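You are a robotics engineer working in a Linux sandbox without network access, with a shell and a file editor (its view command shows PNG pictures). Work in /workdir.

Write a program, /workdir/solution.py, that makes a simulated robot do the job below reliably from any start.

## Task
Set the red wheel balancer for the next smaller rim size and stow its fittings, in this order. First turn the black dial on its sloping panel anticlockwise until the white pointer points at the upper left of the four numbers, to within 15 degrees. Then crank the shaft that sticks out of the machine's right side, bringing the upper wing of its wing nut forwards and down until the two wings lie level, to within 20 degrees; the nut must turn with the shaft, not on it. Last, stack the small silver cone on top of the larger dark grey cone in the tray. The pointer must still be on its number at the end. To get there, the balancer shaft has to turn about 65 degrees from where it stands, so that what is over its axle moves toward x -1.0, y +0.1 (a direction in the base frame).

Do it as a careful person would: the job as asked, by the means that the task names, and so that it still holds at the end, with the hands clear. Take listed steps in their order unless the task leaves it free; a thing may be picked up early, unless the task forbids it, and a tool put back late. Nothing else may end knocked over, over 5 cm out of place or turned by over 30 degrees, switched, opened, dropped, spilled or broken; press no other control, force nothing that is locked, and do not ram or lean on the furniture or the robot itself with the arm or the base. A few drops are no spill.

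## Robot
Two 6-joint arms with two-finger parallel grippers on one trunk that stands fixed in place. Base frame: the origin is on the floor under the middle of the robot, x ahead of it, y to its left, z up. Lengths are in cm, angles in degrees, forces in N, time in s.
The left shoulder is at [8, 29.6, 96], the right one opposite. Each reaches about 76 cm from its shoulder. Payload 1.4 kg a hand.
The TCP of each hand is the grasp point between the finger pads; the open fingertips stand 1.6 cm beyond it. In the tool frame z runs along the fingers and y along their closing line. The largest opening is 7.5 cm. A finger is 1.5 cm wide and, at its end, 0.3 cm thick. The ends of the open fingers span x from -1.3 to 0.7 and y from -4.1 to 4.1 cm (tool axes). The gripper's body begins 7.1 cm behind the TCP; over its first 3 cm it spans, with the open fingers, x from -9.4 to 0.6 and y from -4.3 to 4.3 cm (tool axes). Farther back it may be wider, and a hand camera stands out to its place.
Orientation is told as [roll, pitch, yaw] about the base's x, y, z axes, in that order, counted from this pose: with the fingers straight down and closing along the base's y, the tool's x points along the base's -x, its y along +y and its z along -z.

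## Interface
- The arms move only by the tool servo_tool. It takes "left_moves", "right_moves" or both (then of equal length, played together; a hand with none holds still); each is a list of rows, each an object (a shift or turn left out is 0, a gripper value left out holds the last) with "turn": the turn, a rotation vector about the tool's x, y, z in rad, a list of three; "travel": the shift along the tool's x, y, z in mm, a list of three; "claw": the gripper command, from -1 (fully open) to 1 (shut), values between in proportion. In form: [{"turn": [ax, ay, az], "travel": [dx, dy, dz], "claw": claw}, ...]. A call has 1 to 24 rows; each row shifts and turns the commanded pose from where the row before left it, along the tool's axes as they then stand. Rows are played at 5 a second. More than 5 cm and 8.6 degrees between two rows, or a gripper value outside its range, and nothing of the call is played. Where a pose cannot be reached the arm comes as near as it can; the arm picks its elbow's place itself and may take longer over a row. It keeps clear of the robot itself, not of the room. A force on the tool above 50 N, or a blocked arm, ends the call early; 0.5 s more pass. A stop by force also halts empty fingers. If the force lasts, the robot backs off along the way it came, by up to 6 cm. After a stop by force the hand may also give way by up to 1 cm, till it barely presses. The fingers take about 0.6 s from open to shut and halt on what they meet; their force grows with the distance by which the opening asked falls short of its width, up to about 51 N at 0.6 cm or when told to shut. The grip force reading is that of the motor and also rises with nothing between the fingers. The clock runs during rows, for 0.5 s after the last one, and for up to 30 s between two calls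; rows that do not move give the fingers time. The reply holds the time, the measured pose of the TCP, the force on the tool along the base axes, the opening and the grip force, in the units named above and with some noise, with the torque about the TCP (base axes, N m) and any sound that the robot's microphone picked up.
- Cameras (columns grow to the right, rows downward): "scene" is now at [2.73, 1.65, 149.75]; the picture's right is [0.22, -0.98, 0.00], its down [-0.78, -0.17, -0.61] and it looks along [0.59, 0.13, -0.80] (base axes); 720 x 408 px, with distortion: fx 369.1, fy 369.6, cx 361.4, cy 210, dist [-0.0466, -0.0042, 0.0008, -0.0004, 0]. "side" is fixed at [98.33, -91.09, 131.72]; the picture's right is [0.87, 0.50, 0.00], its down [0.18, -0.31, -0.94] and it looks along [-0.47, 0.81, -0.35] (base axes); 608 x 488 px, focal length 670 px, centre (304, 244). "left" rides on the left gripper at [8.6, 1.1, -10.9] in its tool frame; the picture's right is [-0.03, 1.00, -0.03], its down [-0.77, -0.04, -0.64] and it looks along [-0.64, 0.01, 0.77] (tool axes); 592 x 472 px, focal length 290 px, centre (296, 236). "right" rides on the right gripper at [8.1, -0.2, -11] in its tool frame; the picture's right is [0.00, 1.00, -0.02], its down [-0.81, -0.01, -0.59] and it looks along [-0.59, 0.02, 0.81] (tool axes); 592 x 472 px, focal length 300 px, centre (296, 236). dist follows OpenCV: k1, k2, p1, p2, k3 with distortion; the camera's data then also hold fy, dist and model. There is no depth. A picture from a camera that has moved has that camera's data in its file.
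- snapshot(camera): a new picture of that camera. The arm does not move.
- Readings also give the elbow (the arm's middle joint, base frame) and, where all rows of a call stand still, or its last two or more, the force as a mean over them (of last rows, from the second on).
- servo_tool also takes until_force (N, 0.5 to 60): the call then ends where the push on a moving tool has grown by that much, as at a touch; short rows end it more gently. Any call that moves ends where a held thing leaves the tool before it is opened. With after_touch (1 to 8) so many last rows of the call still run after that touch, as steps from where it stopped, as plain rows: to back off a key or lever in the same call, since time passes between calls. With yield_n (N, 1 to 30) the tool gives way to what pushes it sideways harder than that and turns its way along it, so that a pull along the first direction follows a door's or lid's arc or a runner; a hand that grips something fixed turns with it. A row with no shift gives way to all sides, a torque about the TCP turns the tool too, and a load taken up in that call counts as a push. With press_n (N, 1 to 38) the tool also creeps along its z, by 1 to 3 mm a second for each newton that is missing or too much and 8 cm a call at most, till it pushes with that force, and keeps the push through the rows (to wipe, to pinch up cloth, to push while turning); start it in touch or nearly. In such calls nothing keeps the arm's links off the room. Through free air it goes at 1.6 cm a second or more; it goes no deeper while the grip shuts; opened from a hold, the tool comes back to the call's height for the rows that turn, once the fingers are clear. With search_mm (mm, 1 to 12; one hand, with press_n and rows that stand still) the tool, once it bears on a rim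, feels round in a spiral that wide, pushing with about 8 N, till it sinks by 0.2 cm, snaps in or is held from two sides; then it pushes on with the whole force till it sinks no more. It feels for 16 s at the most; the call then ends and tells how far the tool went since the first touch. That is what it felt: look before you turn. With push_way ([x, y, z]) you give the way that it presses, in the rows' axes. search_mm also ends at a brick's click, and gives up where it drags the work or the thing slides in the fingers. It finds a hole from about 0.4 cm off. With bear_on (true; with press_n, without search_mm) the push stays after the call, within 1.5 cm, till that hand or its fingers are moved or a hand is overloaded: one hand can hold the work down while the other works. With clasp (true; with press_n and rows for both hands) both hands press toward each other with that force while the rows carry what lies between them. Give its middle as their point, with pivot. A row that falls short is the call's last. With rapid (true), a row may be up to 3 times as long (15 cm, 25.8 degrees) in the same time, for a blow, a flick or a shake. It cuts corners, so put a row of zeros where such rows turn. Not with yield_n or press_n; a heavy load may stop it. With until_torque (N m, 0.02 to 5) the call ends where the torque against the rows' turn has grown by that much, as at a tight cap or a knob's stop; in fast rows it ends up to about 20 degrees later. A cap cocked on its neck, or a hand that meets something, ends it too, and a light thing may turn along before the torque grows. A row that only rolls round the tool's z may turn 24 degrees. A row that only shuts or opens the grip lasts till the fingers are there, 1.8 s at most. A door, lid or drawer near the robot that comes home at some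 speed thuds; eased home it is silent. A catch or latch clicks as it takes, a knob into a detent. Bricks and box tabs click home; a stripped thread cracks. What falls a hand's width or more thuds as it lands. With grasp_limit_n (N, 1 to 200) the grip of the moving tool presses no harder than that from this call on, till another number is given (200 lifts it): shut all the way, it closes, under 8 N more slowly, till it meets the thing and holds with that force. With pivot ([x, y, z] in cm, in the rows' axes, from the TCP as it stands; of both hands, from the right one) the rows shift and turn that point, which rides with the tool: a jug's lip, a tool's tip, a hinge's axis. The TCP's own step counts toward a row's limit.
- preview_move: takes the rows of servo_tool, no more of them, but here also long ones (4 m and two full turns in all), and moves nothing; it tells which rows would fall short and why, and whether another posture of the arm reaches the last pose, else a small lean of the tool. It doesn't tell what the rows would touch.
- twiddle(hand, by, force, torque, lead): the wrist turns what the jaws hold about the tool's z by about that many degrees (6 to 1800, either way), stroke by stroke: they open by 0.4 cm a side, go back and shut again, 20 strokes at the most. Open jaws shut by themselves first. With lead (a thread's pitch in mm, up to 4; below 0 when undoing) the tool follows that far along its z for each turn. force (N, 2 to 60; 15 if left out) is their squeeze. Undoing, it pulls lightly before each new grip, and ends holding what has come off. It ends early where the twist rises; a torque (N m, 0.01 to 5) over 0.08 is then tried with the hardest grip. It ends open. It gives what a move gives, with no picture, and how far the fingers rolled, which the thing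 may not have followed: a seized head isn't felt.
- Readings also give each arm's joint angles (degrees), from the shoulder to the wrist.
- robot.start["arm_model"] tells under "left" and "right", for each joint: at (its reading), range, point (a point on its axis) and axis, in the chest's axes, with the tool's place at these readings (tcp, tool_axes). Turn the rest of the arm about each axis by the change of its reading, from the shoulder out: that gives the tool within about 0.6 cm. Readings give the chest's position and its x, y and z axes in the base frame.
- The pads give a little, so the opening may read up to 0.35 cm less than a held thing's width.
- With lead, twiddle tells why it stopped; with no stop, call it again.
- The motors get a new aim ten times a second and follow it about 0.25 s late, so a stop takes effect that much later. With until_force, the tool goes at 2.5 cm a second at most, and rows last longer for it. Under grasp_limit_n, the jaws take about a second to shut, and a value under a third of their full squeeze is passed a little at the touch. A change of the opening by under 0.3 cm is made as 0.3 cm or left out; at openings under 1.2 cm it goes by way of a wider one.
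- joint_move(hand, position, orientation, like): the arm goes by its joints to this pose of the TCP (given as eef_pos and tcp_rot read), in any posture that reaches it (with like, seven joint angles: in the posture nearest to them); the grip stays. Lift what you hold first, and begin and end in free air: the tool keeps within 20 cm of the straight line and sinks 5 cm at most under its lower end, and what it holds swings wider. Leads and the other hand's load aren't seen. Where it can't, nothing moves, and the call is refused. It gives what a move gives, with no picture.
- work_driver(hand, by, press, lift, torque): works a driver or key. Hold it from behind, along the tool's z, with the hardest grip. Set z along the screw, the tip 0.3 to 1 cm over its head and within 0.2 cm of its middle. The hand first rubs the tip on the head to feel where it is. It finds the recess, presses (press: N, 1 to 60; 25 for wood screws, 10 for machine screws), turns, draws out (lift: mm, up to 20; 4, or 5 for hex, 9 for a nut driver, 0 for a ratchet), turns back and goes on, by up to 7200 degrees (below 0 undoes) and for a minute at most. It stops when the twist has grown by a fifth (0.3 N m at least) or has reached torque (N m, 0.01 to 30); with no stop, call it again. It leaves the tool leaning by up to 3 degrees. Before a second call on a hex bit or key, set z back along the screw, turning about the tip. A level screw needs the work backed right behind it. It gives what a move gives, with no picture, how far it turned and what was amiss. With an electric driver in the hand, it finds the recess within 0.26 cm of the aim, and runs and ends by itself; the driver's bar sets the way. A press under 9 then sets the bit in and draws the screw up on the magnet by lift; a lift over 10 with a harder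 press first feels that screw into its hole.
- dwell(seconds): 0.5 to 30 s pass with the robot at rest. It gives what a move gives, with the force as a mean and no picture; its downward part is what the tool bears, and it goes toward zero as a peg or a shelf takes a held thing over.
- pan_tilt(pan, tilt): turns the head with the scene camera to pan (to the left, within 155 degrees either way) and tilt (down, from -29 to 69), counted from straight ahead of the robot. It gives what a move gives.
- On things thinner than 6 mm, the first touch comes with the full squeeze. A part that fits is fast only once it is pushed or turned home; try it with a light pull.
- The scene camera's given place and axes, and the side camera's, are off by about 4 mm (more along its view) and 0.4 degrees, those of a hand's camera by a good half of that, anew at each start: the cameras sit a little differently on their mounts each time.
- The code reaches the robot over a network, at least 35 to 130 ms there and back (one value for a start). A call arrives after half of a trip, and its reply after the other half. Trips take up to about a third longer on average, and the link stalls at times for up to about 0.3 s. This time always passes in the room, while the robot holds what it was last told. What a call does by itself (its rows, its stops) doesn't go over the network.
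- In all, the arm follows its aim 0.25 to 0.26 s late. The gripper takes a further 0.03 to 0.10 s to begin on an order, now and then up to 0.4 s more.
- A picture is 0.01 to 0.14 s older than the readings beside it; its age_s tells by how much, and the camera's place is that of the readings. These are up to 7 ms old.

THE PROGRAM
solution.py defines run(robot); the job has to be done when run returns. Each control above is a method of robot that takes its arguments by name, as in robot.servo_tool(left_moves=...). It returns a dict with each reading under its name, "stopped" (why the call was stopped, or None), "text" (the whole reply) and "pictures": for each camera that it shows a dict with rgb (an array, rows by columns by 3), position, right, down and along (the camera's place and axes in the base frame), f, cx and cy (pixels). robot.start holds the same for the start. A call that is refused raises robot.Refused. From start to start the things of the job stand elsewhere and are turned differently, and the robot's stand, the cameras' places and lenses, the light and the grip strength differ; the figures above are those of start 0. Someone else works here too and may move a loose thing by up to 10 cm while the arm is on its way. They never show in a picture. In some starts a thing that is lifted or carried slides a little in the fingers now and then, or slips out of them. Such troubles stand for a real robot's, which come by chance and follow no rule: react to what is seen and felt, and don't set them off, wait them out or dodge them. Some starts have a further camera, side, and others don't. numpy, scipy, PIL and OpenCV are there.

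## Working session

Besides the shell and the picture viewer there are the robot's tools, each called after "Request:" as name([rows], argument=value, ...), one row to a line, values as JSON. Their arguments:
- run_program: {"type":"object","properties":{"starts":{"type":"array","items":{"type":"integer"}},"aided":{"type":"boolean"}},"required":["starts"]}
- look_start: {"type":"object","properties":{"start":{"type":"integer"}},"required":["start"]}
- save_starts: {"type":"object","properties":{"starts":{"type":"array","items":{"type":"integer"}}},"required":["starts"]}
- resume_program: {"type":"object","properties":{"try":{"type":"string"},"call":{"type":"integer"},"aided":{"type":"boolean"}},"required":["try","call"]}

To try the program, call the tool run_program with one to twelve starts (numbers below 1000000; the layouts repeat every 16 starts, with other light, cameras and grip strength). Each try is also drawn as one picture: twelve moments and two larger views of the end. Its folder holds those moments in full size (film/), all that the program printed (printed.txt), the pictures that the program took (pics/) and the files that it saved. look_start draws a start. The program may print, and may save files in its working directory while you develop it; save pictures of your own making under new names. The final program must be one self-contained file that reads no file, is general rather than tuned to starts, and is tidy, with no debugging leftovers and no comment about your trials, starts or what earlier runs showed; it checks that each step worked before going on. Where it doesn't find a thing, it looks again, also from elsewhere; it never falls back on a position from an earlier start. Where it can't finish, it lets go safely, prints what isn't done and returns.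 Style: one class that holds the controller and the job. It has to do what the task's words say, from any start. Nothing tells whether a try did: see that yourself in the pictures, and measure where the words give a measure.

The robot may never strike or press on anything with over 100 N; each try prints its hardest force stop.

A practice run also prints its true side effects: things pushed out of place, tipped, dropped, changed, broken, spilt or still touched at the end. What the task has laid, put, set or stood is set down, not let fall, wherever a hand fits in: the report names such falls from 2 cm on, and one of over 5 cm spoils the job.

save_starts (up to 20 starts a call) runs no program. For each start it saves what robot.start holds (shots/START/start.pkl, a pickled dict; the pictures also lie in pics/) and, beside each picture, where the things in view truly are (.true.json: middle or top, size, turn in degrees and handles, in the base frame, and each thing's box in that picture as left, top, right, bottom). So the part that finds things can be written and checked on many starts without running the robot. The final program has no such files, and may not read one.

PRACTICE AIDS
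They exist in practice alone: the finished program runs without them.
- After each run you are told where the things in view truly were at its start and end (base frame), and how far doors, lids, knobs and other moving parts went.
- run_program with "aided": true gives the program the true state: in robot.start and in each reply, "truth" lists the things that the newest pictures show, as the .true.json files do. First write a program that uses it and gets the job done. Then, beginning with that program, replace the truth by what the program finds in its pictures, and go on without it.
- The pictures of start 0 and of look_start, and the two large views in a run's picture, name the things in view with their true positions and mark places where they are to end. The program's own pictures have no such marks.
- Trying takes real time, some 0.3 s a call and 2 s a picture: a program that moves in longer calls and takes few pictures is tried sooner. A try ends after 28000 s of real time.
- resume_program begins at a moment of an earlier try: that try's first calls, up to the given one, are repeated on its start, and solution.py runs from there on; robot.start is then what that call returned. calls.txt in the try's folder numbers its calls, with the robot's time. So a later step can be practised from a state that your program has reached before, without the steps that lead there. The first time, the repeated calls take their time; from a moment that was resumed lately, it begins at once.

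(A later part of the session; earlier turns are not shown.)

```bash
cd /workdir; mkdir -p dev view; cat > dev/summ.py <<'E'
import json,glob,pickle,sys,os
import numpy as np
def truth(s):
    T={}
    for f in glob.glob(f'/workdir/shots/{s}/pics/*.true.json'):
        for t in json.load(open(f))['things']:
            n=t['name']
            if n=='centring cone': n='big' if t['size'][0]>7.35 else 'small'
            if n=='wheel weight': n+=str(t['centre'])
            T[n]=t
    return T
if __name__=='__main__':
  for s in sorted(int(x) for x in os.listdir('/workdir/shots')):
    T=truth(s); d=pickle.load(open(f'/workdir/shots/{s}/start.pkl','rb'))
    print('==',s,list(d['pictures']),d['left_eef_pos'],d['left_tcp_rot'],d['right_eef_pos'],d['right_tcp_rot'],d['head pan, tilt'],d['chest position'])
    for n in ['rim size dial','balancer shaft','balancer wing nut','small','big','crumpled duster','balancer start button']:
        t=T.get(n)
        if t: print('  ',n,{k:v for k,v in t.items() if k not in('name','box','moves','shut_open','own_corners')})
E
python3 dev/summ.py
```

```text
== 0 ['scene', 'right', 'left', 'side'] [30.93, 24.53, 102.8] [-0.3, -0.2, -0.1] [27.07, -3.24, 100.42] [0.8, -0.1, 0.1] [12.7, 52.8] [-0.0, -0.0, 96.03]
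   rim size dial {'centre': [70.3, 19.2, 86.3], 'handles': [[70.2, 19.2, 86.4]], 'axis': [0.67, -0.04, -0.74], 'pivot': [71.1, 19.2, 85.4], 'now': 160.0}
   balancer shaft {'centre': [44.6, -12.2, 65.4], 'axis': [-0.06, -1.0, 0.0], 'pivot': [44.6, -12.7, 65.4], 'now': 25.0}
   balancer wing nut {'centre': [44.1, -21.8, 65.4], 'handles': [[40.3, -23.7, 73.2]], 'axis': [-0.06, -1.0, 0.0], 'pivot': [44.0, -22.2, 65.4], 'now': -0.0}
   small {'centre': [39.2, 27.6, 80.8], 'size': [6.6, 6.6, 3.2], 'yaw': -93.0, 'tilt': 0, 'foot_top_z': [79.2, 82.4]}
   big {'centre': [38.4, 12.7, 81.0], 'size': [8.1, 8.1, 3.7], 'yaw': 82.0, 'tilt': 0, 'foot_top_z': [79.2, 82.9]}
   crumpled duster {'centre': [52.1, 24.0, 82.0], 'corners': [[61.9, 15.4, 80.6], [58.8, 35.6, 79.3], [42.3, 33.5, 79.3], [44.5, 13.3, 79.3]], 'top_z': 87.1, 'lies_open': 0.53}
   balancer start button {'centre': [68.6, 9.3, 84.7], 'handles': [[68.2, 9.3, 85.1]], 'axis': [0.67, -0.04, -0.74], 'now': -0.0}
== 1 ['scene', 'right', 'left', 'side'] [31.53, 23.88, 101.59] [0.3, -0.2, 0.0] [39.57, -30.31, 88.4] [-0.4, 0.3, 0.0] [17.1, 48.1] [0.0, -0.0, 96.0]
   rim size dial {'centre': [73.4, 23.3, 87.7], 'handles': [[73.3, 23.3, 87.8]], 'axis': [0.67, 0.04, -0.74], 'pivot': [74.3, 23.3, 86.7], 'now': 160.0}
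   balancer shaft {'centre': [50.8, -11.5, 66.3], 'axis': [0.05, -1.0, 0.0], 'pivot': [50.8, -12.1, 66.3], 'now': 25.0}
   balancer wing nut {'centre': [51.3, -21.4, 66.3], 'handles': [[47.7, -23.7, 74.2]], 'axis': [0.05, -1.0, 0.0], 'pivot': [51.3, -21.8, 66.3], 'now': -0.0}
   small {'centre': [40.8, 28.4, 82.0], 'size': [6.7, 6.7, 3.3], 'yaw': -87.0, 'tilt': 0, 'foot_top_z': [80.4, 83.7]}
   big {'centre': [42.5, 16.7, 82.3], 'size': [8.2, 8.2, 3.7], 'yaw': 111.0, 'tilt': 0, 'foot_top_z': [80.4, 84.1]}
   crumpled duster {'centre': [54.4, 26.2, 83.5], 'corners': [[64.3, 18.5, 80.8], [59.5, 38.1, 80.5], [44.0, 35.0, 80.5], [48.1, 14.5, 80.5]], 'top_z': 89.0, 'lies_open': 0.48}
== 2 ['scene', 'right', 'left', 'side'] [23.63, 46.26, 103.42] [0.5, 0.2, 0.4] [39.82, -30.1, 88.34] [0.5, -0.3, 0.0] [18.0, 53.8] [0.0, 0.02, 96.01]
   rim size dial {'centre': [80.8, 31.4, 97.8], 'handles': [[80.7, 31.4, 97.9]], 'axis': [0.67, 0.02, -0.74], 'pivot': [81.8, 31.4, 96.7], 'now': 160.0}
   balancer shaft {'centre': [55.1, -6.0, 74.4], 'axis': [0.03, -1.0, 0.0], 'pivot': [55.1, -6.6, 74.4], 'now': 25.0}
   balancer wing nut {'centre': [55.4, -16.8, 74.4], 'handles': [[51.4, -19.2, 83.1]], 'axis': [0.03, -1.0, 0.0], 'pivot': [55.4, -17.2, 74.4], 'now': 0.0}
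   big {'centre': [47.9, 26.1, 91.9], 'size': [9.1, 9.1, 4.2], 'yaw': 13.0, 'tilt': 0, 'foot_top_z': [89.8, 94.0]}
   crumpled duster {'centre': [60.1, 34.9, 93.1], 'corners': [[70.7, 25.0, 89.9], [66.2, 47.9, 89.9], [48.5, 44.9, 90.0], [52.8, 21.8, 90.0]], 'top_z': 99.0, 'lies_open': 0.49}
== 3 ['scene', 'right', 'left', 'side'] [30.62, 30.0, 88.49] [0.4, -0.2, -0.5] [39.8, -30.2, 88.44] [0.0, -0.2, 0.0] [-21.6, 54.7] [0.0, -0.02, 95.99]
   rim size dial {'centre': [75.0, -11.6, 95.2], 'handles': [[74.9, -11.5, 95.4]], 'axis': [0.51, -0.43, -0.74], 'pivot': [75.7, -12.2, 94.2], 'now': 160.0}
   balancer shaft {'centre': [31.7, -22.1, 72.3], 'axis': [-0.65, -0.76, 0.0], 'pivot': [31.3, -22.6, 72.3], 'now': 25.0}
   balancer wing nut {'centre': [24.9, -30.2, 72.3], 'handles': [[20.4, -29.4, 80.8]], 'axis': [-0.65, -0.76, 0.0], 'pivot': [24.6, -30.5, 72.3], 'now': 0.0}
   small {'centre': [53.3, 16.3, 89.2], 'size': [7.3, 7.3, 3.5], 'yaw': -130.0, 'tilt': 0, 'foot_top_z': [87.4, 91.0]}
   big {'centre': [45.3, 5.3, 89.4], 'size': [8.9, 8.9, 4.0], 'yaw': 126.0, 'tilt': 0, 'foot_top_z': [87.4, 91.5]}
   crumpled duster {'centre': [62.2, 4.7, 90.5], 'corners': [[65.4, -9.0, 89.0], [75.4, 10.6, 87.5], [59.7, 19.8, 87.5], [48.6, -0.1, 87.6]], 'top_z': 96.3, 'lies_open': 0.53}
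   balancer start button {'centre': [66.9, -19.1, 93.4], 'handles': [[66.6, -18.9, 93.9]], 'axis': [0.51, -0.43, -0.74], 'now': -0.0}
== 4 ['scene', 'right', 'left', 'side'] [39.76, 30.16, 88.51] [-0.3, -0.2, 0.0] [39.65, -29.89, 88.41] [-0.3, 0.1, 0.6] [-1.3, 59.2] [-0.01, -0.0, 95.99]
   rim size dial {'centre': [76.0, -15.6, 95.1], 'handles': [[75.9, -15.5, 95.3]], 'axis': [0.5, -0.45, -0.74], 'pivot': [76.7, -16.2, 94.1], 'now': 160.0}
   balancer shaft {'centre': [32.0, -24.9, 72.0], 'axis': [-0.67, -0.74, 0.0], 'pivot': [31.7, -25.3, 72.0], 'now': 25.0}
   balancer wing nut {'centre': [24.9, -32.8, 72.0], 'handles': [[20.4, -31.9, 80.6]], 'axis': [-0.67, -0.74, 0.0], 'pivot': [24.6, -33.1, 72.0], 'now': 0.0}
   small {'centre': [55.0, 13.2, 89.0], 'size': [7.3, 7.3, 3.6], 'yaw': -132.0, 'tilt': 0, 'foot_top_z': [87.3, 90.8]}
   big {'centre': [46.2, 1.7, 89.3], 'size': [8.9, 8.9, 4.1], 'yaw': -10.0, 'tilt': 0, 'foot_top_z': [87.3, 91.3]}
   crumpled duster {'centre': [63.7, 1.0, 90.6], 'corners': [[67.1, -13.4, 88.7], [77.0, 6.5, 87.4], [61.9, 16.0, 87.4], [49.9, -2.7, 87.4]], 'top_z': 96.4, 'lies_open': 0.5}
   balancer start button {'centre': [67.6, -22.9, 93.3], 'handles': [[67.3, -22.6, 93.8]], 'axis': [0.5, -0.45, -0.74], 'now': -0.0}
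== 5 ['scene', 'right', 'left', 'side'] [49.58, 29.95, 88.51] [0.3, 0.2, -0.5] [39.69, -30.32, 88.43] [-0.4, -0.1, -0.1] [-0.7, 46.8] [-0.01, 0.01, 96.0]
   rim size dial {'centre': [79.6, 4.9, 93.4], 'handles': [[79.4, 4.9, 93.6]], 'axis': [0.67, -0.03, -0.74], 'pivot': [80.5, 4.8, 92.4], 'now': 160.0}
   balancer shaft {'centre': [51.9, -29.5, 70.7], 'axis': [-0.05, -1.0, 0.0], 'pivot': [51.8, -30.1, 70.7], 'now': 25.0}
   balancer wing nut {'centre': [51.4, -40.0, 70.7], 'handles': [[47.3, -42.1, 79.1]], 'axis': [-0.05, -1.0, 0.0], 'pivot': [51.3, -40.4, 70.7], 'now': 0.0}
   big {'centre': [48.9, 2.6, 87.8], 'size': [9.1, 9.1, 4.1], 'yaw': -28.0, 'tilt': 1, 'foot_top_z': [85.7, 90.0]}
   crumpled duster {'centre': [59.9, 9.9, 88.7], 'corners': [[70.6, 0.7, 87.3], [66.8, 22.5, 85.8], [49.0, 20.2, 85.9], [52.5, -2.8, 85.9]], 'top_z': 94.3, 'lies_open': 0.51}
== 6 ['scene', 'right', 'left', 'side'] [29.27, 37.55, 88.45] [-0.4, -0.2, -0.6] [39.67, -30.05, 88.43] [0.4, 0.0, 0.0] [-1.1, 46.8] [-0.02, -0.0, 96.01]
   rim size dial {'centre': [81.3, 14.8, 95.6], 'handles': [[81.2, 14.8, 95.7]], 'axis': [0.67, -0.06, -0.74], 'pivot': [82.2, 14.7, 94.6], 'now': 160.0}
   balancer shaft {'centre': [51.7, -18.6, 72.6], 'axis': [-0.1, -1.0, 0.0], 'pivot': [51.6, -19.1, 72.6], 'now': 25.0}
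   balancer wing nut {'centre': [50.6, -29.1, 72.6], 'handles': [[46.4, -31.1, 81.1]], 'axis': [-0.1, -1.0, 0.0], 'pivot': [50.6, -29.6, 72.6], 'now': 0.0}
   small {'centre': [47.5, 25.5, 89.5], 'size': [7.1, 7.1, 3.4], 'yaw': -96.0, 'tilt': 0, 'foot_top_z': [87.8, 91.2]}
   big {'centre': [48.3, 13.6, 89.7], 'size': [8.6, 8.6, 3.9], 'yaw': -93.0, 'tilt': 0, 'foot_top_z': [87.8, 91.7]}
   crumpled duster {'centre': [61.7, 21.0, 91.1], 'corners': [[71.6, 11.8, 89.2], [69.0, 32.8, 87.9], [51.2, 31.7, 87.9], [53.1, 9.7, 87.9]], 'top_z': 97.0, 'lies_open': 0.48}
== 7 ['scene', 'right', 'left', 'side'] [30.57, 30.01, 88.57] [-0.4, -0.2, -0.1] [39.73, -30.16, 88.5] [0.3, -0.2, 0.0] [-7.7, 57.4] [0.0, 0.01, 96.0]
   rim size dial {'centre': [77.9, -4.3, 95.7], 'handles': [[77.8, -4.2, 95.9]], 'axis': [0.52, -0.42, -0.74], 'pivot': [78.7, -4.9, 94.7], 'now': 160.0}
   balancer shaft {'centre': [34.9, -15.7, 72.8], 'axis': [-0.63, -0.78, 0.0], 'pivot': [34.5, -16.2, 72.8], 'now': 25.0}
   balancer wing nut {'centre': [28.2, -23.9, 72.8], 'handles': [[23.6, -23.2, 81.3]], 'axis': [-0.63, -0.78, 0.0], 'pivot': [27.9, -24.3, 72.8], 'now': 0.0}
   small {'centre': [55.7, 23.2, 89.7], 'size': [7.1, 7.1, 3.5], 'yaw': -129.0, 'tilt': 0, 'foot_top_z': [87.9, 91.4]}
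   big {'centre': [47.1, 9.7, 89.9], 'size': [8.7, 8.7, 4.0], 'yaw': 69.0, 'tilt': 0, 'foot_top_z': [87.9, 91.9]}
   crumpled duster {'centre': [65.0, 11.6, 90.9], 'corners': [[67.9, -2.3, 89.5], [78.1, 17.8, 88.0], [62.8, 26.4, 88.0], [51.3, 6.4, 88.1]], 'top_z': 96.6, 'lies_open': 0.53}
   balancer start button {'centre': [70.0, -12.0, 93.9], 'handles': [[69.7, -11.8, 94.4]], 'axis': [0.52, -0.42, -0.74], 'now': -0.0}
== 8 ['scene', 'right', 'left', 'side'] [39.61, 30.1, 88.66] [0.0, 0.1, -0.2] [39.71, -30.26, 88.44] [-0.3, -0.1, 0.0] [-11.9, 59.5] [-0.0, -0.01, 96.02]
   rim size dial {'centre': [76.8, -13.1, 96.6], 'handles': [[76.7, -13.0, 96.8]], 'axis': [0.48, -0.47, -0.74], 'pivot': [77.5, -13.7, 95.6], 'now': 160.0}
   balancer shaft {'centre': [32.5, -20.7, 73.4], 'axis': [-0.7, -0.72, 0.0], 'pivot': [32.0, -21.1, 73.4], 'now': 25.0}
   balancer wing nut {'centre': [25.0, -28.4, 73.4], 'handles': [[20.5, -27.3, 82.0]], 'axis': [-0.7, -0.72, 0.0], 'pivot': [24.7, -28.7, 73.4], 'now': 0.0}
   small {'centre': [56.9, 16.6, 90.5], 'size': [7.3, 7.3, 3.6], 'yaw': -134.0, 'tilt': 0, 'foot_top_z': [88.7, 92.3]}
   big {'centre': [49.2, 8.1, 90.8], 'size': [9.0, 9.0, 4.1], 'yaw': -44.0, 'tilt': 0, 'foot_top_z': [88.7, 92.8]}
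   crumpled duster {'centre': [64.9, 4.0, 92.0], 'corners': [[66.2, -10.1, 89.9], [78.4, 8.7, 88.8], [64.3, 19.1, 88.9], [50.6, 0.4, 88.9]], 'top_z': 97.9, 'lies_open': 0.49}
   balancer start button {'centre': [68.2, -20.1, 94.8], 'handles': [[67.9, -19.8, 95.3]], 'axis': [0.48, -0.47, -0.74], 'now': -0.0}
== 9 ['scene', 'right', 'left', 'side'] [33.36, 20.98, 98.77] [-0.5, -0.1, 0.0] [26.37, -7.17, 98.8] [0.1, -0.3, 0.1] [-12.7, 63.5] [-0.0, -0.0, 95.99]
   rim size dial {'centre': [77.2, -0.1, 84.7], 'handles': [[77.2, 0.0, 84.9]], 'axis': [0.43, -0.52, -0.74], 'pivot': [77.8, -0.8, 83.8], 'now': 160.0}
   balancer shaft {'centre': [37.4, -2.7, 64.2], 'axis': [-0.77, -0.64, 0.0], 'pivot': [37.0, -3.0, 64.2], 'now': 25.0}
   balancer wing nut {'centre': [30.1, -8.7, 64.2], 'handles': [[26.2, -7.3, 71.8]], 'axis': [-0.77, -0.64, 0.0], 'pivot': [29.8, -9.0, 64.2], 'now': 0.0}
   small {'centre': [62.4, 27.9, 79.3], 'size': [6.5, 6.5, 3.2], 'yaw': -140.0, 'tilt': 0, 'foot_top_z': [77.7, 80.9]}
   big {'centre': [55.4, 20.4, 79.5], 'size': [7.9, 7.9, 3.6], 'yaw': 143.0, 'tilt': 0, 'foot_top_z': [77.7, 81.3]}
   crumpled duster {'centre': [68.5, 16.2, 80.4], 'corners': [[68.6, 3.4, 79.0], [81.3, 19.0, 77.8], [68.4, 30.0, 77.9], [55.6, 14.8, 77.9]], 'top_z': 85.5, 'lies_open': 0.52}
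== 10 ['scene', 'right', 'left', 'side'] [31.27, 30.32, 99.97] [0.4, -0.3, -0.8] [27.07, -2.19, 97.81] [0.3, 0.3, 0.2] [-4.1, 50.8] [-0.0, 0.01, 96.01]
   rim size dial {'centre': [74.3, 29.1, 83.7], 'handles': [[74.2, 29.1, 83.9]], 'axis': [0.67, 0.07, -0.74], 'pivot': [75.1, 29.1, 82.9], 'now': 160.0}
   balancer shaft {'centre': [54.3, -5.0, 63.4], 'axis': [0.1, -1.0, 0.0], 'pivot': [54.4, -5.5, 63.4], 'now': 25.0}
   small {'centre': [43.1, 32.5, 78.5], 'size': [6.7, 6.7, 3.2], 'yaw': -84.0, 'tilt': 0, 'foot_top_z': [76.8, 80.1]}
   big {'centre': [46.4, 20.4, 78.7], 'size': [8.2, 8.2, 3.7], 'yaw': -66.0, 'tilt': 1, 'foot_top_z': [76.8, 80.6]}
   crumpled duster {'centre': [56.1, 30.9, 79.5], 'corners': [[66.6, 24.0, 78.1], [60.5, 43.0, 76.9], [45.2, 38.6, 77.0], [50.3, 19.6, 76.9]], 'top_z': 84.6, 'lies_open': 0.51}
== 11 ['scene', 'right', 'left', 'side'] [23.5, 46.07, 103.38] [-0.2, 0.6, 0.3] [39.72, -29.88, 88.44] [0.4, -0.1, 0.3] [17.9, 45.8] [-0.0, -0.01, 95.99]
   rim size dial {'centre': [83.1, 25.7, 96.4], 'handles': [[83.0, 25.7, 96.6]], 'axis': [0.67, 0.07, -0.74], 'pivot': [84.0, 25.8, 95.4], 'now': 160.0}
   balancer shaft {'centre': [60.5, -12.9, 73.3], 'axis': [0.1, -0.99, 0.0], 'pivot': [60.6, -13.5, 73.3], 'now': 25.0}
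   balancer wing nut {'centre': [61.6, -23.5, 73.3], 'handles': [[57.8, -26.2, 81.9]], 'axis': [0.1, -0.99, 0.0], 'pivot': [61.6, -23.9, 73.3], 'now': 0.0}
   small {'centre': [47.8, 29.5, 90.3], 'size': [7.3, 7.3, 3.5], 'yaw': -84.0, 'tilt': 0, 'foot_top_z': [88.6, 92.1]}
   big {'centre': [53.4, 14.3, 90.6], 'size': [8.9, 8.9, 4.0], 'yaw': -135.0, 'tilt': 1, 'foot_top_z': [88.5, 92.7]}
== 12 ['scene', 'right', 'left', 'side'] [23.84, 46.2, 103.44] [0.2, -0.6, 0.3] [39.77, -30.31, 88.45] [-0.4, -0.2, 0.0] [-2.4, 46.9] [0.01, -0.01, 95.98]
   rim size dial {'centre': [80.6, 13.7, 94.9], 'handles': [[80.4, 13.7, 95.1]], 'axis': [0.67, -0.01, -0.74], 'pivot': [81.5, 13.7, 93.9], 'now': 160.0}
   balancer shaft {'centre': [53.6, -21.9, 71.9], 'axis': [-0.02, -1.0, 0.0], 'pivot': [53.6, -22.4, 71.9], 'now': 25.0}
   balancer wing nut {'centre': [53.4, -32.5, 71.9], 'handles': [[49.4, -34.7, 80.4]], 'axis': [-0.02, -1.0, 0.0], 'pivot': [53.4, -32.9, 71.9], 'now': 0.0}
   small {'centre': [46.0, 21.7, 88.8], 'size': [7.1, 7.1, 3.4], 'yaw': -91.0, 'tilt': 0, 'foot_top_z': [87.1, 90.5]}
   big {'centre': [48.5, 5.6, 89.1], 'size': [8.7, 8.7, 3.9], 'yaw': 85.0, 'tilt': 0, 'foot_top_z': [87.1, 91.0]}
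== 13 ['scene', 'right', 'left', 'side'] [32.64, 22.34, 101.23] [-0.5, -0.6, 0.2] [27.22, -1.98, 101.16] [1.2, -0.3, 0.2] [21.5, 49.5] [0.01, 0.02, 95.99]
   rim size dial {'centre': [80.8, 24.9, 87.2], 'handles': [[80.7, 24.9, 87.3]], 'axis': [0.67, 0.05, -0.74], 'pivot': [81.7, 25.0, 86.3], 'now': 160.0}
   balancer shaft {'centre': [59.7, -9.7, 66.3], 'axis': [0.08, -1.0, 0.0], 'pivot': [59.7, -10.2, 66.3], 'now': 25.0}
   small {'centre': [48.9, 29.0, 81.7], 'size': [6.7, 6.7, 3.2], 'yaw': -85.0, 'tilt': 0, 'foot_top_z': [80.1, 83.3]}
   big {'centre': [52.0, 14.4, 82.0], 'size': [8.2, 8.2, 3.7], 'yaw': -7.0, 'tilt': 0, 'foot_top_z': [80.1, 83.8]}
   crumpled duster {'centre': [62.2, 27.2, 83.0], 'corners': [[72.6, 20.0, 81.3], [66.9, 39.2, 80.2], [51.4, 35.2, 80.3], [56.0, 15.9, 80.2]], 'top_z': 88.4, 'lies_open': 0.49}
== 14 ['scene', 'right', 'left', 'side'] [39.75, 29.98, 88.68] [0.5, -0.2, -0.6] [30.36, -29.97, 88.45] [-0.2, 0.5, 0.4] [-54.0, 52.5] [0.01, -0.0, 95.99]
   rim size dial {'centre': [68.1, -37.3, 95.9], 'handles': [[68.0, -37.2, 96.1]], 'axis': [0.45, -0.5, -0.74], 'pivot': [68.7, -38.0, 94.9], 'now': 160.0}
   balancer shaft {'centre': [22.9, -42.1, 72.5], 'axis': [-0.74, -0.67, 0.0], 'pivot': [22.5, -42.5, 72.5], 'now': 25.0}
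   balancer wing nut {'centre': [14.9, -49.3, 72.5], 'handles': [[10.4, -47.9, 81.2]], 'axis': [-0.74, -0.67, 0.0], 'pivot': [14.6, -49.6, 72.5], 'now': 0.0}
   big {'centre': [41.5, -19.6, 90.2], 'size': [9.3, 9.3, 4.2], 'yaw': 119.0, 'tilt': 1, 'foot_top_z': [87.9, 92.4]}
   crumpled duster {'centre': [57.1, -19.3, 91.0], 'corners': [[56.9, -34.0, 88.1], [71.3, -15.3, 88.1], [57.5, -4.0, 88.1], [42.3, -22.6, 88.0]], 'top_z': 96.8, 'lies_open': 0.51}
   balancer start button {'centre': [58.9, -43.8, 94.1], 'handles': [[58.6, -43.5, 94.6]], 'axis': [0.45, -0.5, -0.74], 'now': -0.0}
== 15 ['scene', 'right', 'left', 'side'] [29.35, 15.58, 100.1] [-0.5, 0.2, -0.2] [25.77, -8.72, 100.1] [0.6, 0.0, 0.1] [5.2, 58.6] [-0.0, -0.0, 96.0]
   rim size dial {'centre': [73.8, 12.0, 86.1], 'handles': [[73.7, 12.1, 86.2]], 'axis': [0.67, -0.06, -0.74], 'pivot': [74.6, 12.0, 85.2], 'now': 160.0}
   balancer shaft {'centre': [46.8, -18.6, 65.1], 'axis': [-0.09, -1.0, 0.0], 'pivot': [46.8, -19.1, 65.1], 'now': 25.0}
   balancer wing nut {'centre': [45.9, -28.2, 65.1], 'handles': [[42.1, -30.0, 72.9]], 'axis': [-0.09, -1.0, 0.0], 'pivot': [45.9, -28.6, 65.1], 'now': -0.0}
   small {'centre': [42.9, 21.6, 80.5], 'size': [6.6, 6.6, 3.2], 'yaw': -95.0, 'tilt': 0, 'foot_top_z': [78.9, 82.2]}
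   big {'centre': [42.4, 11.5, 80.8], 'size': [8.1, 8.1, 3.7], 'yaw': -80.0, 'tilt': 0, 'foot_top_z': [78.9, 82.6]}
   crumpled duster {'centre': [55.8, 17.5, 81.7], 'corners': [[66.0, 8.9, 80.3], [62.7, 28.7, 79.0], [46.0, 27.4, 79.1], [48.0, 6.4, 79.1]], 'top_z': 87.0, 'lies_open': 0.51}
== 16 ['scene', 'right', 'left', 'side'] [33.12, 21.62, 100.29] [0.1, -0.4, -0.1] [27.38, -2.06, 100.37] [1.3, -0.6, 0.1] [-9.9, 64.0] [0.01, -0.0, 96.01]
   rim size dial {'centre': [70.3, 19.2, 86.3], 'handles': [[70.2, 19.2, 86.4]], 'axis': [0.67, -0.04, -0.74], 'pivot': [71.1, 19.2, 85.4], 'now': 160.0}
   balancer shaft {'centre': [44.6, -12.2, 65.4], 'axis': [-0.06, -1.0, 0.0], 'pivot': [44.6, -12.7, 65.4], 'now': 25.0}
   balancer wing nut {'centre': [44.1, -21.8, 65.4], 'handles': [[40.3, -23.7, 73.2]], 'axis': [-0.06, -1.0, 0.0], 'pivot': [44.0, -22.2, 65.4], 'now': -0.0}
   small {'centre': [39.2, 27.6, 80.8], 'size': [6.6, 6.6, 3.2], 'yaw': -93.0, 'tilt': 0, 'foot_top_z': [79.2, 82.4]}
   big {'centre': [38.4, 12.7, 81.0], 'size': [8.1, 8.1, 3.7], 'yaw': 82.0, 'tilt': 0, 'foot_top_z': [79.2, 82.9]}
   crumpled duster {'centre': [52.1, 24.0, 82.0], 'corners': [[61.9, 15.4, 80.6], [58.7, 35.6, 79.3], [42.2, 33.5, 79.3], [44.5, 13.4, 79.3]], 'top_z': 87.1, 'lies_open': 0.53}
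   balancer start button {'centre': [68.6, 9.3, 84.7], 'handles': [[68.2, 9.3, 85.1]], 'axis': [0.67, -0.04, -0.74], 'now': -0.0}
== 17 ['scene', 'right', 'left', 'side'] [27.94, 18.21, 101.56] [-0.2, -0.1, -0.2] [27.05, -4.02, 101.51] [-0.3, -0.4, 0.2] [4.8, 48.9] [0.01, -0.0, 95.98]
   rim size dial {'centre': [73.4, 23.3, 87.7], 'handles': [[73.3, 23.3, 87.8]], 'axis': [0.67, 0.04, -0.74], 'pivot': [74.3, 23.3, 86.7], 'now': 160.0}
   balancer shaft {'centre': [50.8, -11.5, 66.3], 'axis': [0.05, -1.0, 0.0], 'pivot': [50.8, -12.1, 66.3], 'now': 25.0}
   small {'centre': [40.8, 28.4, 82.0], 'size': [6.7, 6.7, 3.3], 'yaw': -87.0, 'tilt': 0, 'foot_top_z': [80.4, 83.7]}
   big {'centre': [42.5, 16.7, 82.3], 'size': [8.2, 8.2, 3.7], 'yaw': 111.0, 'tilt': 0, 'foot_top_z': [80.4, 84.1]}
   crumpled duster {'centre': [54.4, 26.2, 83.5], 'corners': [[64.3, 18.5, 80.8], [59.5, 38.1, 80.5], [44.0, 35.0, 80.5], [48.1, 14.5, 80.5]], 'top_z': 89.0, 'lies_open': 0.48}
== 18 ['scene', 'right', 'left', 'side'] [23.66, 46.25, 103.42] [0.5, 0.1, 0.4] [39.8, -29.94, 88.36] [-0.3, -0.3, 0.7] [14.7, 55.0] [0.01, -0.0, 96.02]
   rim size dial {'centre': [80.8, 31.4, 97.8], 'handles': [[80.7, 31.4, 97.9]], 'axis': [0.67, 0.02, -0.74], 'pivot': [81.8, 31.4, 96.7], 'now': 160.0}
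   balancer shaft {'centre': [55.1, -6.0, 74.4], 'axis': [0.03, -1.0, 0.0], 'pivot': [55.1, -6.6, 74.4], 'now': 25.0}
   balancer wing nut {'centre': [55.4, -16.8, 74.4], 'handles': [[51.4, -19.2, 83.1]], 'axis': [0.03, -1.0, 0.0], 'pivot': [55.4, -17.2, 74.4], 'now': 0.0}
   big {'centre': [47.9, 26.1, 91.9], 'size': [9.1, 9.1, 4.2], 'yaw': 13.0, 'tilt': 0, 'foot_top_z': [89.8, 94.0]}
   crumpled duster {'centre': [60.1, 34.9, 93.1], 'corners': [[70.7, 25.0, 89.9], [66.2, 47.9, 89.9], [48.5, 44.9, 90.0], [52.8, 21.8, 90.0]], 'top_z': 99.0, 'lies_open': 0.49}
== 19 ['scene', 'right', 'left', 'side'] [30.75, 30.07, 88.55] [-0.2, -0.6, 0.1] [39.81, -29.92, 88.43] [-0.4, -0.3, 0.7] [-18.1, 56.3] [-0.01, 0.0, 95.99]
   rim size dial {'centre': [75.0, -11.6, 95.2], 'handles': [[74.9, -11.5, 95.4]], 'axis': [0.51, -0.43, -0.74], 'pivot': [75.7, -12.2, 94.2], 'now': 160.0}
   balancer shaft {'centre': [31.7, -22.1, 72.3], 'axis': [-0.65, -0.76, 0.0], 'pivot': [31.3, -22.6, 72.3], 'now': 25.0}
   balancer wing nut {'centre': [24.9, -30.2, 72.3], 'handles': [[20.4, -29.4, 80.8]], 'axis': [-0.65, -0.76, 0.0], 'pivot': [24.6, -30.5, 72.3], 'now': 0.0}
   small {'centre': [53.3, 16.3, 89.2], 'size': [7.3, 7.3, 3.5], 'yaw': -130.0, 'tilt': 0, 'foot_top_z': [87.4, 91.0]}
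   big {'centre': [45.3, 5.3, 89.4], 'size': [8.9, 8.9, 4.0], 'yaw': 126.0, 'tilt': 0, 'foot_top_z': [87.4, 91.5]}
   crumpled duster {'centre': [62.2, 4.7, 90.5], 'corners': [[65.4, -9.0, 89.0], [75.4, 10.6, 87.5], [59.7, 19.8, 87.5], [48.6, -0.1, 87.6]], 'top_z': 96.3, 'lies_open': 0.53}
   balancer start button {'centre': [66.9, -19.1, 93.4], 'handles': [[66.6, -18.9, 93.9]], 'axis': [0.51, -0.43, -0.74], 'now': -0.0}
```

```bash
cd /workdir; cat > dev/mont.py <<'E'
import sys,cv2,numpy as np
def mont(ims,cols,scale=1.0,labels=None):
    ims=[cv2.resize(i,None,fx=scale,fy=scale,interpolation=cv2.INTER_AREA if scale<1 else cv2.INTER_CUBIC) if scale!=1 else i.copy() for i in ims]
    h=max(i.shape[0] for i in ims);w=max(i.shape[1] for i in ims)
    rows=(len(ims)+cols-1)//cols
    M=np.zeros((rows*h,cols*w,3),np.uint8)
    for k,i in enumerate(ims):
        if i.ndim==2: i=cv2.cvtColor(i,cv2.COLOR_GRAY2BGR)
        if labels: cv2.putText(i,str(labels[k]),(4,16),0,0.55,(0,255,255),2)
        M[k//cols*h:k//cols*h+i.shape[0],k%cols*w:k%cols*w+i.shape[1]]=i
    return M
if __name__=='__main__':
    out,cols,scale=sys.argv[1],int(sys.argv[2]),float(sys.argv[3])
    fs=sys.argv[4:]
    cv2.imwrite(out,mont([cv2.imread(f) for f in fs],cols,scale,['/'.join(f.split('/')[-3:]).replace('pics/','').replace('.png','') for f in fs]))
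E
python3 dev/mont.py view/m1.png 2 1 shots/{0,2,3,5,9,14}/pics/000_scene.png;python3 dev/mont.py view/m2.png 3 1 shots/{0,2,3,5,9,14}/pics/000_side.png
```

```text
(no output)
```

View /workdir/view/m1.png

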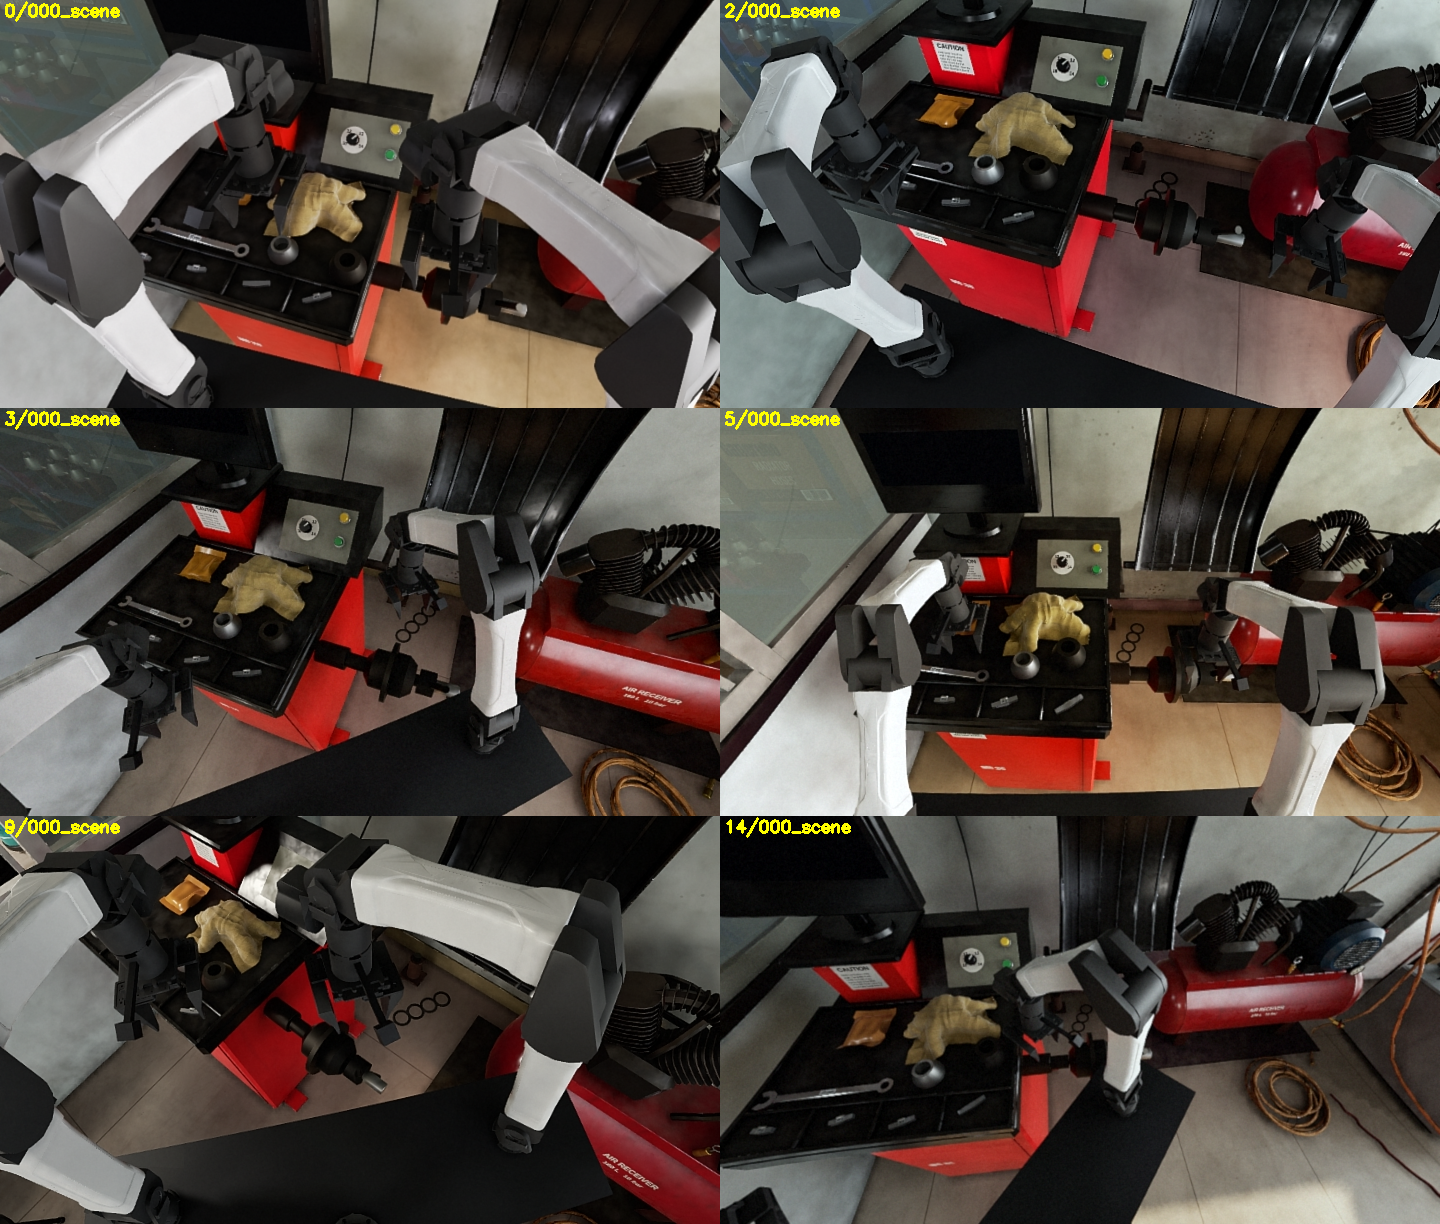

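View /workdir/view/m2.png

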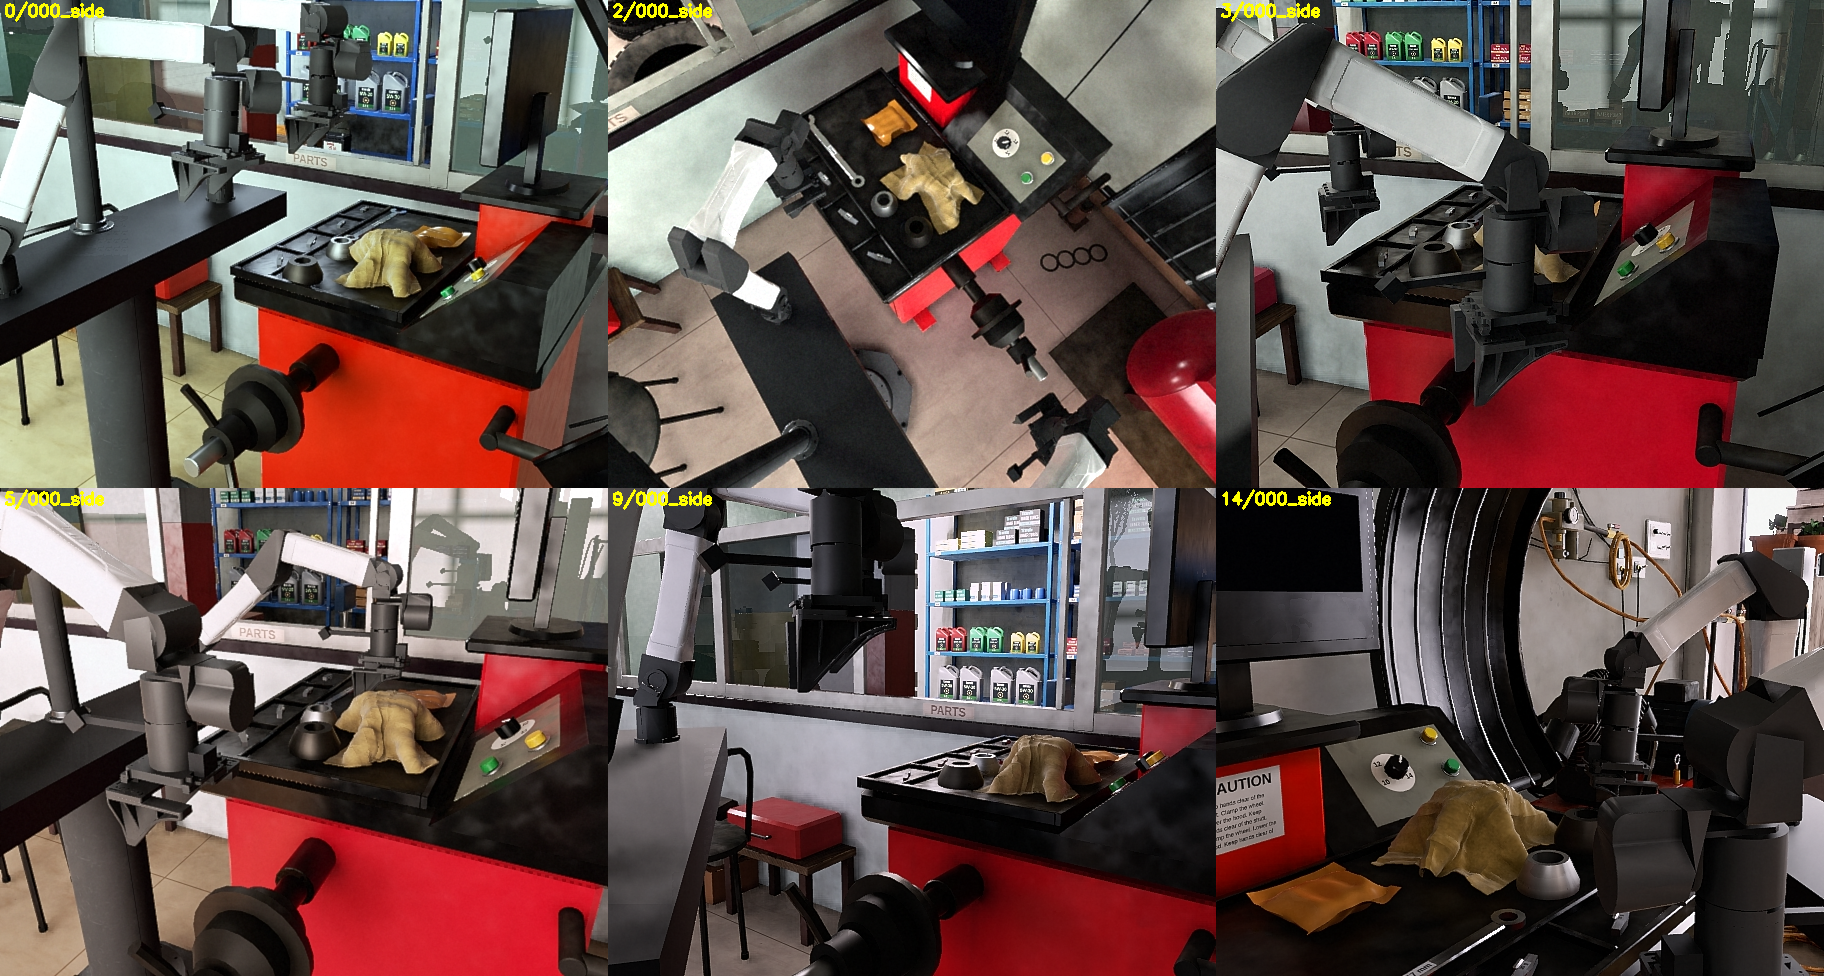

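```bash
cd /workdir; cat > dev/geo.py <<'E'
import sys; sys.path.insert(0,'dev')
from summ import *
np.set_printoptions(precision=2,suppress=True,linewidth=200)
for s in range(16):
    T=truth(s)
    d=np.array(T['rim size dial']['pivot']); sh=np.array(T['balancer shaft']['pivot'])
    v=sh-d; L=np.linalg.norm(v)
    sc=L/50.0
    ax=T['balancer shaft']['axis']; yaw0=np.degrees(np.arctan2(ax[0],-ax[1]))
    yaw=np.arctan2(v[1],v[0])-np.radians(-126.3)
    R=np.array([[np.cos(yaw),-np.sin(yaw),0],[np.sin(yaw),np.cos(yaw),0],[0,0,1]])
    m=lambda p: R.T@(np.array(p)-d)/sc
    print(s,'sc %.3f yaw %.1f %.1f z0 %.2f'%(sc,np.degrees(yaw),yaw0,d[2]/sc),'shaft',m(sh),end=' ')
    if 'balancer wing nut' in T: print('wing',m(T['balancer wing nut']['handles'][0]),'nut',m(T['balancer wing nut']['pivot']),end=' ')
    if 'balancer start button' in T: print('btn',m(T['balancer start button']['handles'][0]),end=' ')
    print()
    for n in('small','big'):
        if n in T: print('     ',n,m(T[n]['centre']),np.array(T[n]['size'])/sc,(T[n]['foot_top_z'][0]-d[2])/sc,end='')
    if 'crumpled duster' in T: print('  dust',m(T['crumpled duster']['centre']),(T['crumpled duster']['top_z']-d[2])/sc,end='')
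    print()
E
python3 dev/geo.py
```

```text
0 sc 0.921 yaw -3.4 -3.4 z0 92.74 shaft [-26.66 -36.3  -21.72] wing [-30.61 -48.5  -13.25] nut [-26.7  -46.63 -21.72] btn [ -2.5  -10.92  -0.33] 
      small [-35.12   7.04  -5.  ] [7.17 7.17 3.48] -6.732992082274309      big [-35.03  -9.16  -4.78] [8.8  8.8  4.02] -6.732992082274309  dust [-20.91   3.97  -3.69] 1.846142990301007
1 sc 0.943 yaw 2.7 2.9 z0 91.97 shaft [-26.68 -36.33 -21.64] wing [-30.55 -48.46 -13.26] nut [-26.64 -46.63 -21.64] 
      small [-35.24   7.09  -4.99] [7.11 7.11 3.5 ] -6.683139904967076      big [-34.03  -5.39  -4.67] [8.7  8.7  3.93] -6.683139904967076  dust [-20.94   4.08  -3.39] 2.4398764732419465
2 sc 1.030 yaw 1.2 1.7 z0 93.85 shaft [-26.68 -36.33 -21.64] wing [-30.53 -48.48 -13.2 ] nut [-26.61 -46.62 -21.64] 
      big [-33.    -4.45  -4.66] [8.83 8.83 4.08] -6.6965930673483545  dust [-20.98   3.84  -3.49] 2.2321976891161137
3 sc 1.012 yaw -40.5 -40.5 z0 93.11 shaft [-26.68 -36.32 -21.65] wing [-30.51 -48.43 -13.24] nut [-26.64 -46.56 -21.65] btn [ -2.54 -10.88  -0.3 ] 
      small [-35.13   7.03  -4.94] [7.22 7.22 3.46] -6.720982166794866      big [-34.08  -6.37  -4.74] [8.8  8.8  3.95] -6.720982166794866  dust [-21.     4.03  -3.66] 2.075597433863116
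4 sc 1.019 yaw -42.3 -42.2 z0 92.34 shaft [-26.67 -36.31 -21.69] wing [-30.52 -48.56 -13.25] nut [-26.68 -46.66 -21.69] btn [ -2.6  -10.85  -0.29] 
      small [-35.16   7.03  -5.  ] [7.16 7.16 3.53] -6.672800972006529      big [-33.96  -7.13  -4.71] [8.73 8.73 4.02] -6.672800972006529  dust [-20.79   3.91  -3.43] 2.2569767993551615
5 sc 1.003 yaw -3.1 -2.9 z0 92.17 shaft [-26.68 -36.32 -21.65] wing [-30.51 -48.52 -13.27] nut [-26.62 -46.61 -21.65] 
      big [-31.35  -3.91  -4.59] [9.08 9.08 4.09] -6.683192854016565  dust [-20.8    3.96  -3.69] 1.8952337944225988
6 sc 1.012 yaw -5.9 -5.7 z0 93.43 shaft [-26.66 -36.29 -21.73] wing [-30.56 -48.61 -13.33] nut [-26.58 -46.71 -21.73] 
      small [-35.18   7.11  -5.04] [7.01 7.01 3.36] -6.716168127174207      big [-33.2   -4.5   -4.84] [8.49 8.49 3.85] -6.716168127174207  dust [-20.78   4.12  -3.46] 2.3704122801791385
7 sc 1.012 yaw -39.4 -38.9 z0 93.57 shaft [-26.69 -36.33 -21.64] wing [-30.63 -48.5  -13.24] nut [-26.65 -46.65 -21.64] btn [ -2.55 -10.91  -0.3 ] 
      small [-35.18   7.05  -4.94] [7.02 7.02 3.46] -6.718606646878856      big [-33.29  -8.65  -4.74] [8.6  8.6  3.95] -6.718606646878856  dust [-20.8    4.02  -3.75] 1.8772577395690846
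8 sc 1.023 yaw -44.5 -44.2 z0 93.42 shaft [-26.67 -36.31 -21.69] wing [-30.45 -48.5  -13.29] nut [-26.56 -46.6  -21.69] btn [ -2.52 -10.83  -0.29] 
      small [-35.11   7.03  -4.98] [7.13 7.13 3.52] -6.742899952743935      big [-34.66  -4.17  -4.69] [8.8  8.8  4.01] -6.742899952743935  dust [-20.9    3.72  -3.52] 2.2476333175813252
9 sc 0.906 yaw -50.6 -50.3 z0 92.46 shaft [-26.69 -36.33 -21.63] wing [-30.58 -48.55 -13.24] nut [-26.61 -46.67 -21.63] 
      small [-35.26   6.96  -4.97] [7.17 7.17 3.53] -6.730350502628924      big [-33.76  -4.26  -4.74] [8.72 8.72 3.97] -6.730350502628924  dust [-21.01   3.97  -3.75] 1.8756714515523278
10 sc 0.896 yaw 5.4 5.7 z0 92.55 shaft [-26.65 -36.28 -21.77] 
      small [-35.21   7.15  -4.91] [7.48 7.48 3.57] -6.809970022654816      big [-32.81  -6.65  -4.69] [9.15 9.15 4.13] -6.809970022654816  dust [-20.93   4.    -3.8 ] 1.8978604981169005
11 sc 1.016 yaw 5.5 5.8 z0 93.90 shaft [-26.65 -36.28 -21.75] wing [-30.6  -48.46 -13.29] nut [-26.66 -46.57 -21.75] 
      small [-35.11   7.06  -5.02] [7.19 7.19 3.45] -6.6931468138592445      big [-31.07  -8.36  -4.72] [8.76 8.76 3.94] -6.791575443474816
12 sc 1.013 yaw -1.4 -1.1 z0 92.69 shaft [-26.66 -36.3  -21.72] wing [-30.51 -48.54 -13.33] nut [-26.61 -46.66 -21.72] 
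      small [-35.23   7.04  -5.03] [7.01 7.01 3.36] -6.712476075868447      big [-32.37  -8.79  -4.74] [8.59 8.59 3.85] -6.712476075868447
13 sc 0.922 yaw 4.3 4.6 z0 93.65 shaft [-26.67 -36.3  -21.7 ] 
      small [-35.17   6.99  -4.99] [7.27 7.27 3.47] -6.727947679336076      big [-33.    -9.06  -4.67] [8.9  8.9  4.02] -6.727947679336076  dust [-20.92   3.97  -3.58] 2.2788209881622272
14 sc 1.031 yaw -48.1 -47.8 z0 92.06 shaft [-26.66 -36.29 -21.73] wing [-30.59 -48.53 -13.29] nut [-26.64 -46.6  -21.73] btn [ -2.57 -10.86  -0.29] 
      big [-30.9   -7.74  -4.56] [9.02 9.02 4.07] -6.790741854371358  dust [-21.02   3.73  -3.78] 1.8432013604722175
15 sc 0.926 yaw -5.5 -5.1 z0 92.00 shaft [-26.67 -36.3  -21.7 ] wing [-30.59 -48.5  -13.28] nut [-26.65 -46.61 -21.7 ] 
      small [-35.07   7.04  -5.08] [7.13 7.13 3.46] -6.802868662725567      big [-34.56  -3.87  -4.75] [8.75 8.75 4.  ] -6.802868662725567  dust [-20.78   3.97  -3.78] 1.943676760778731
```

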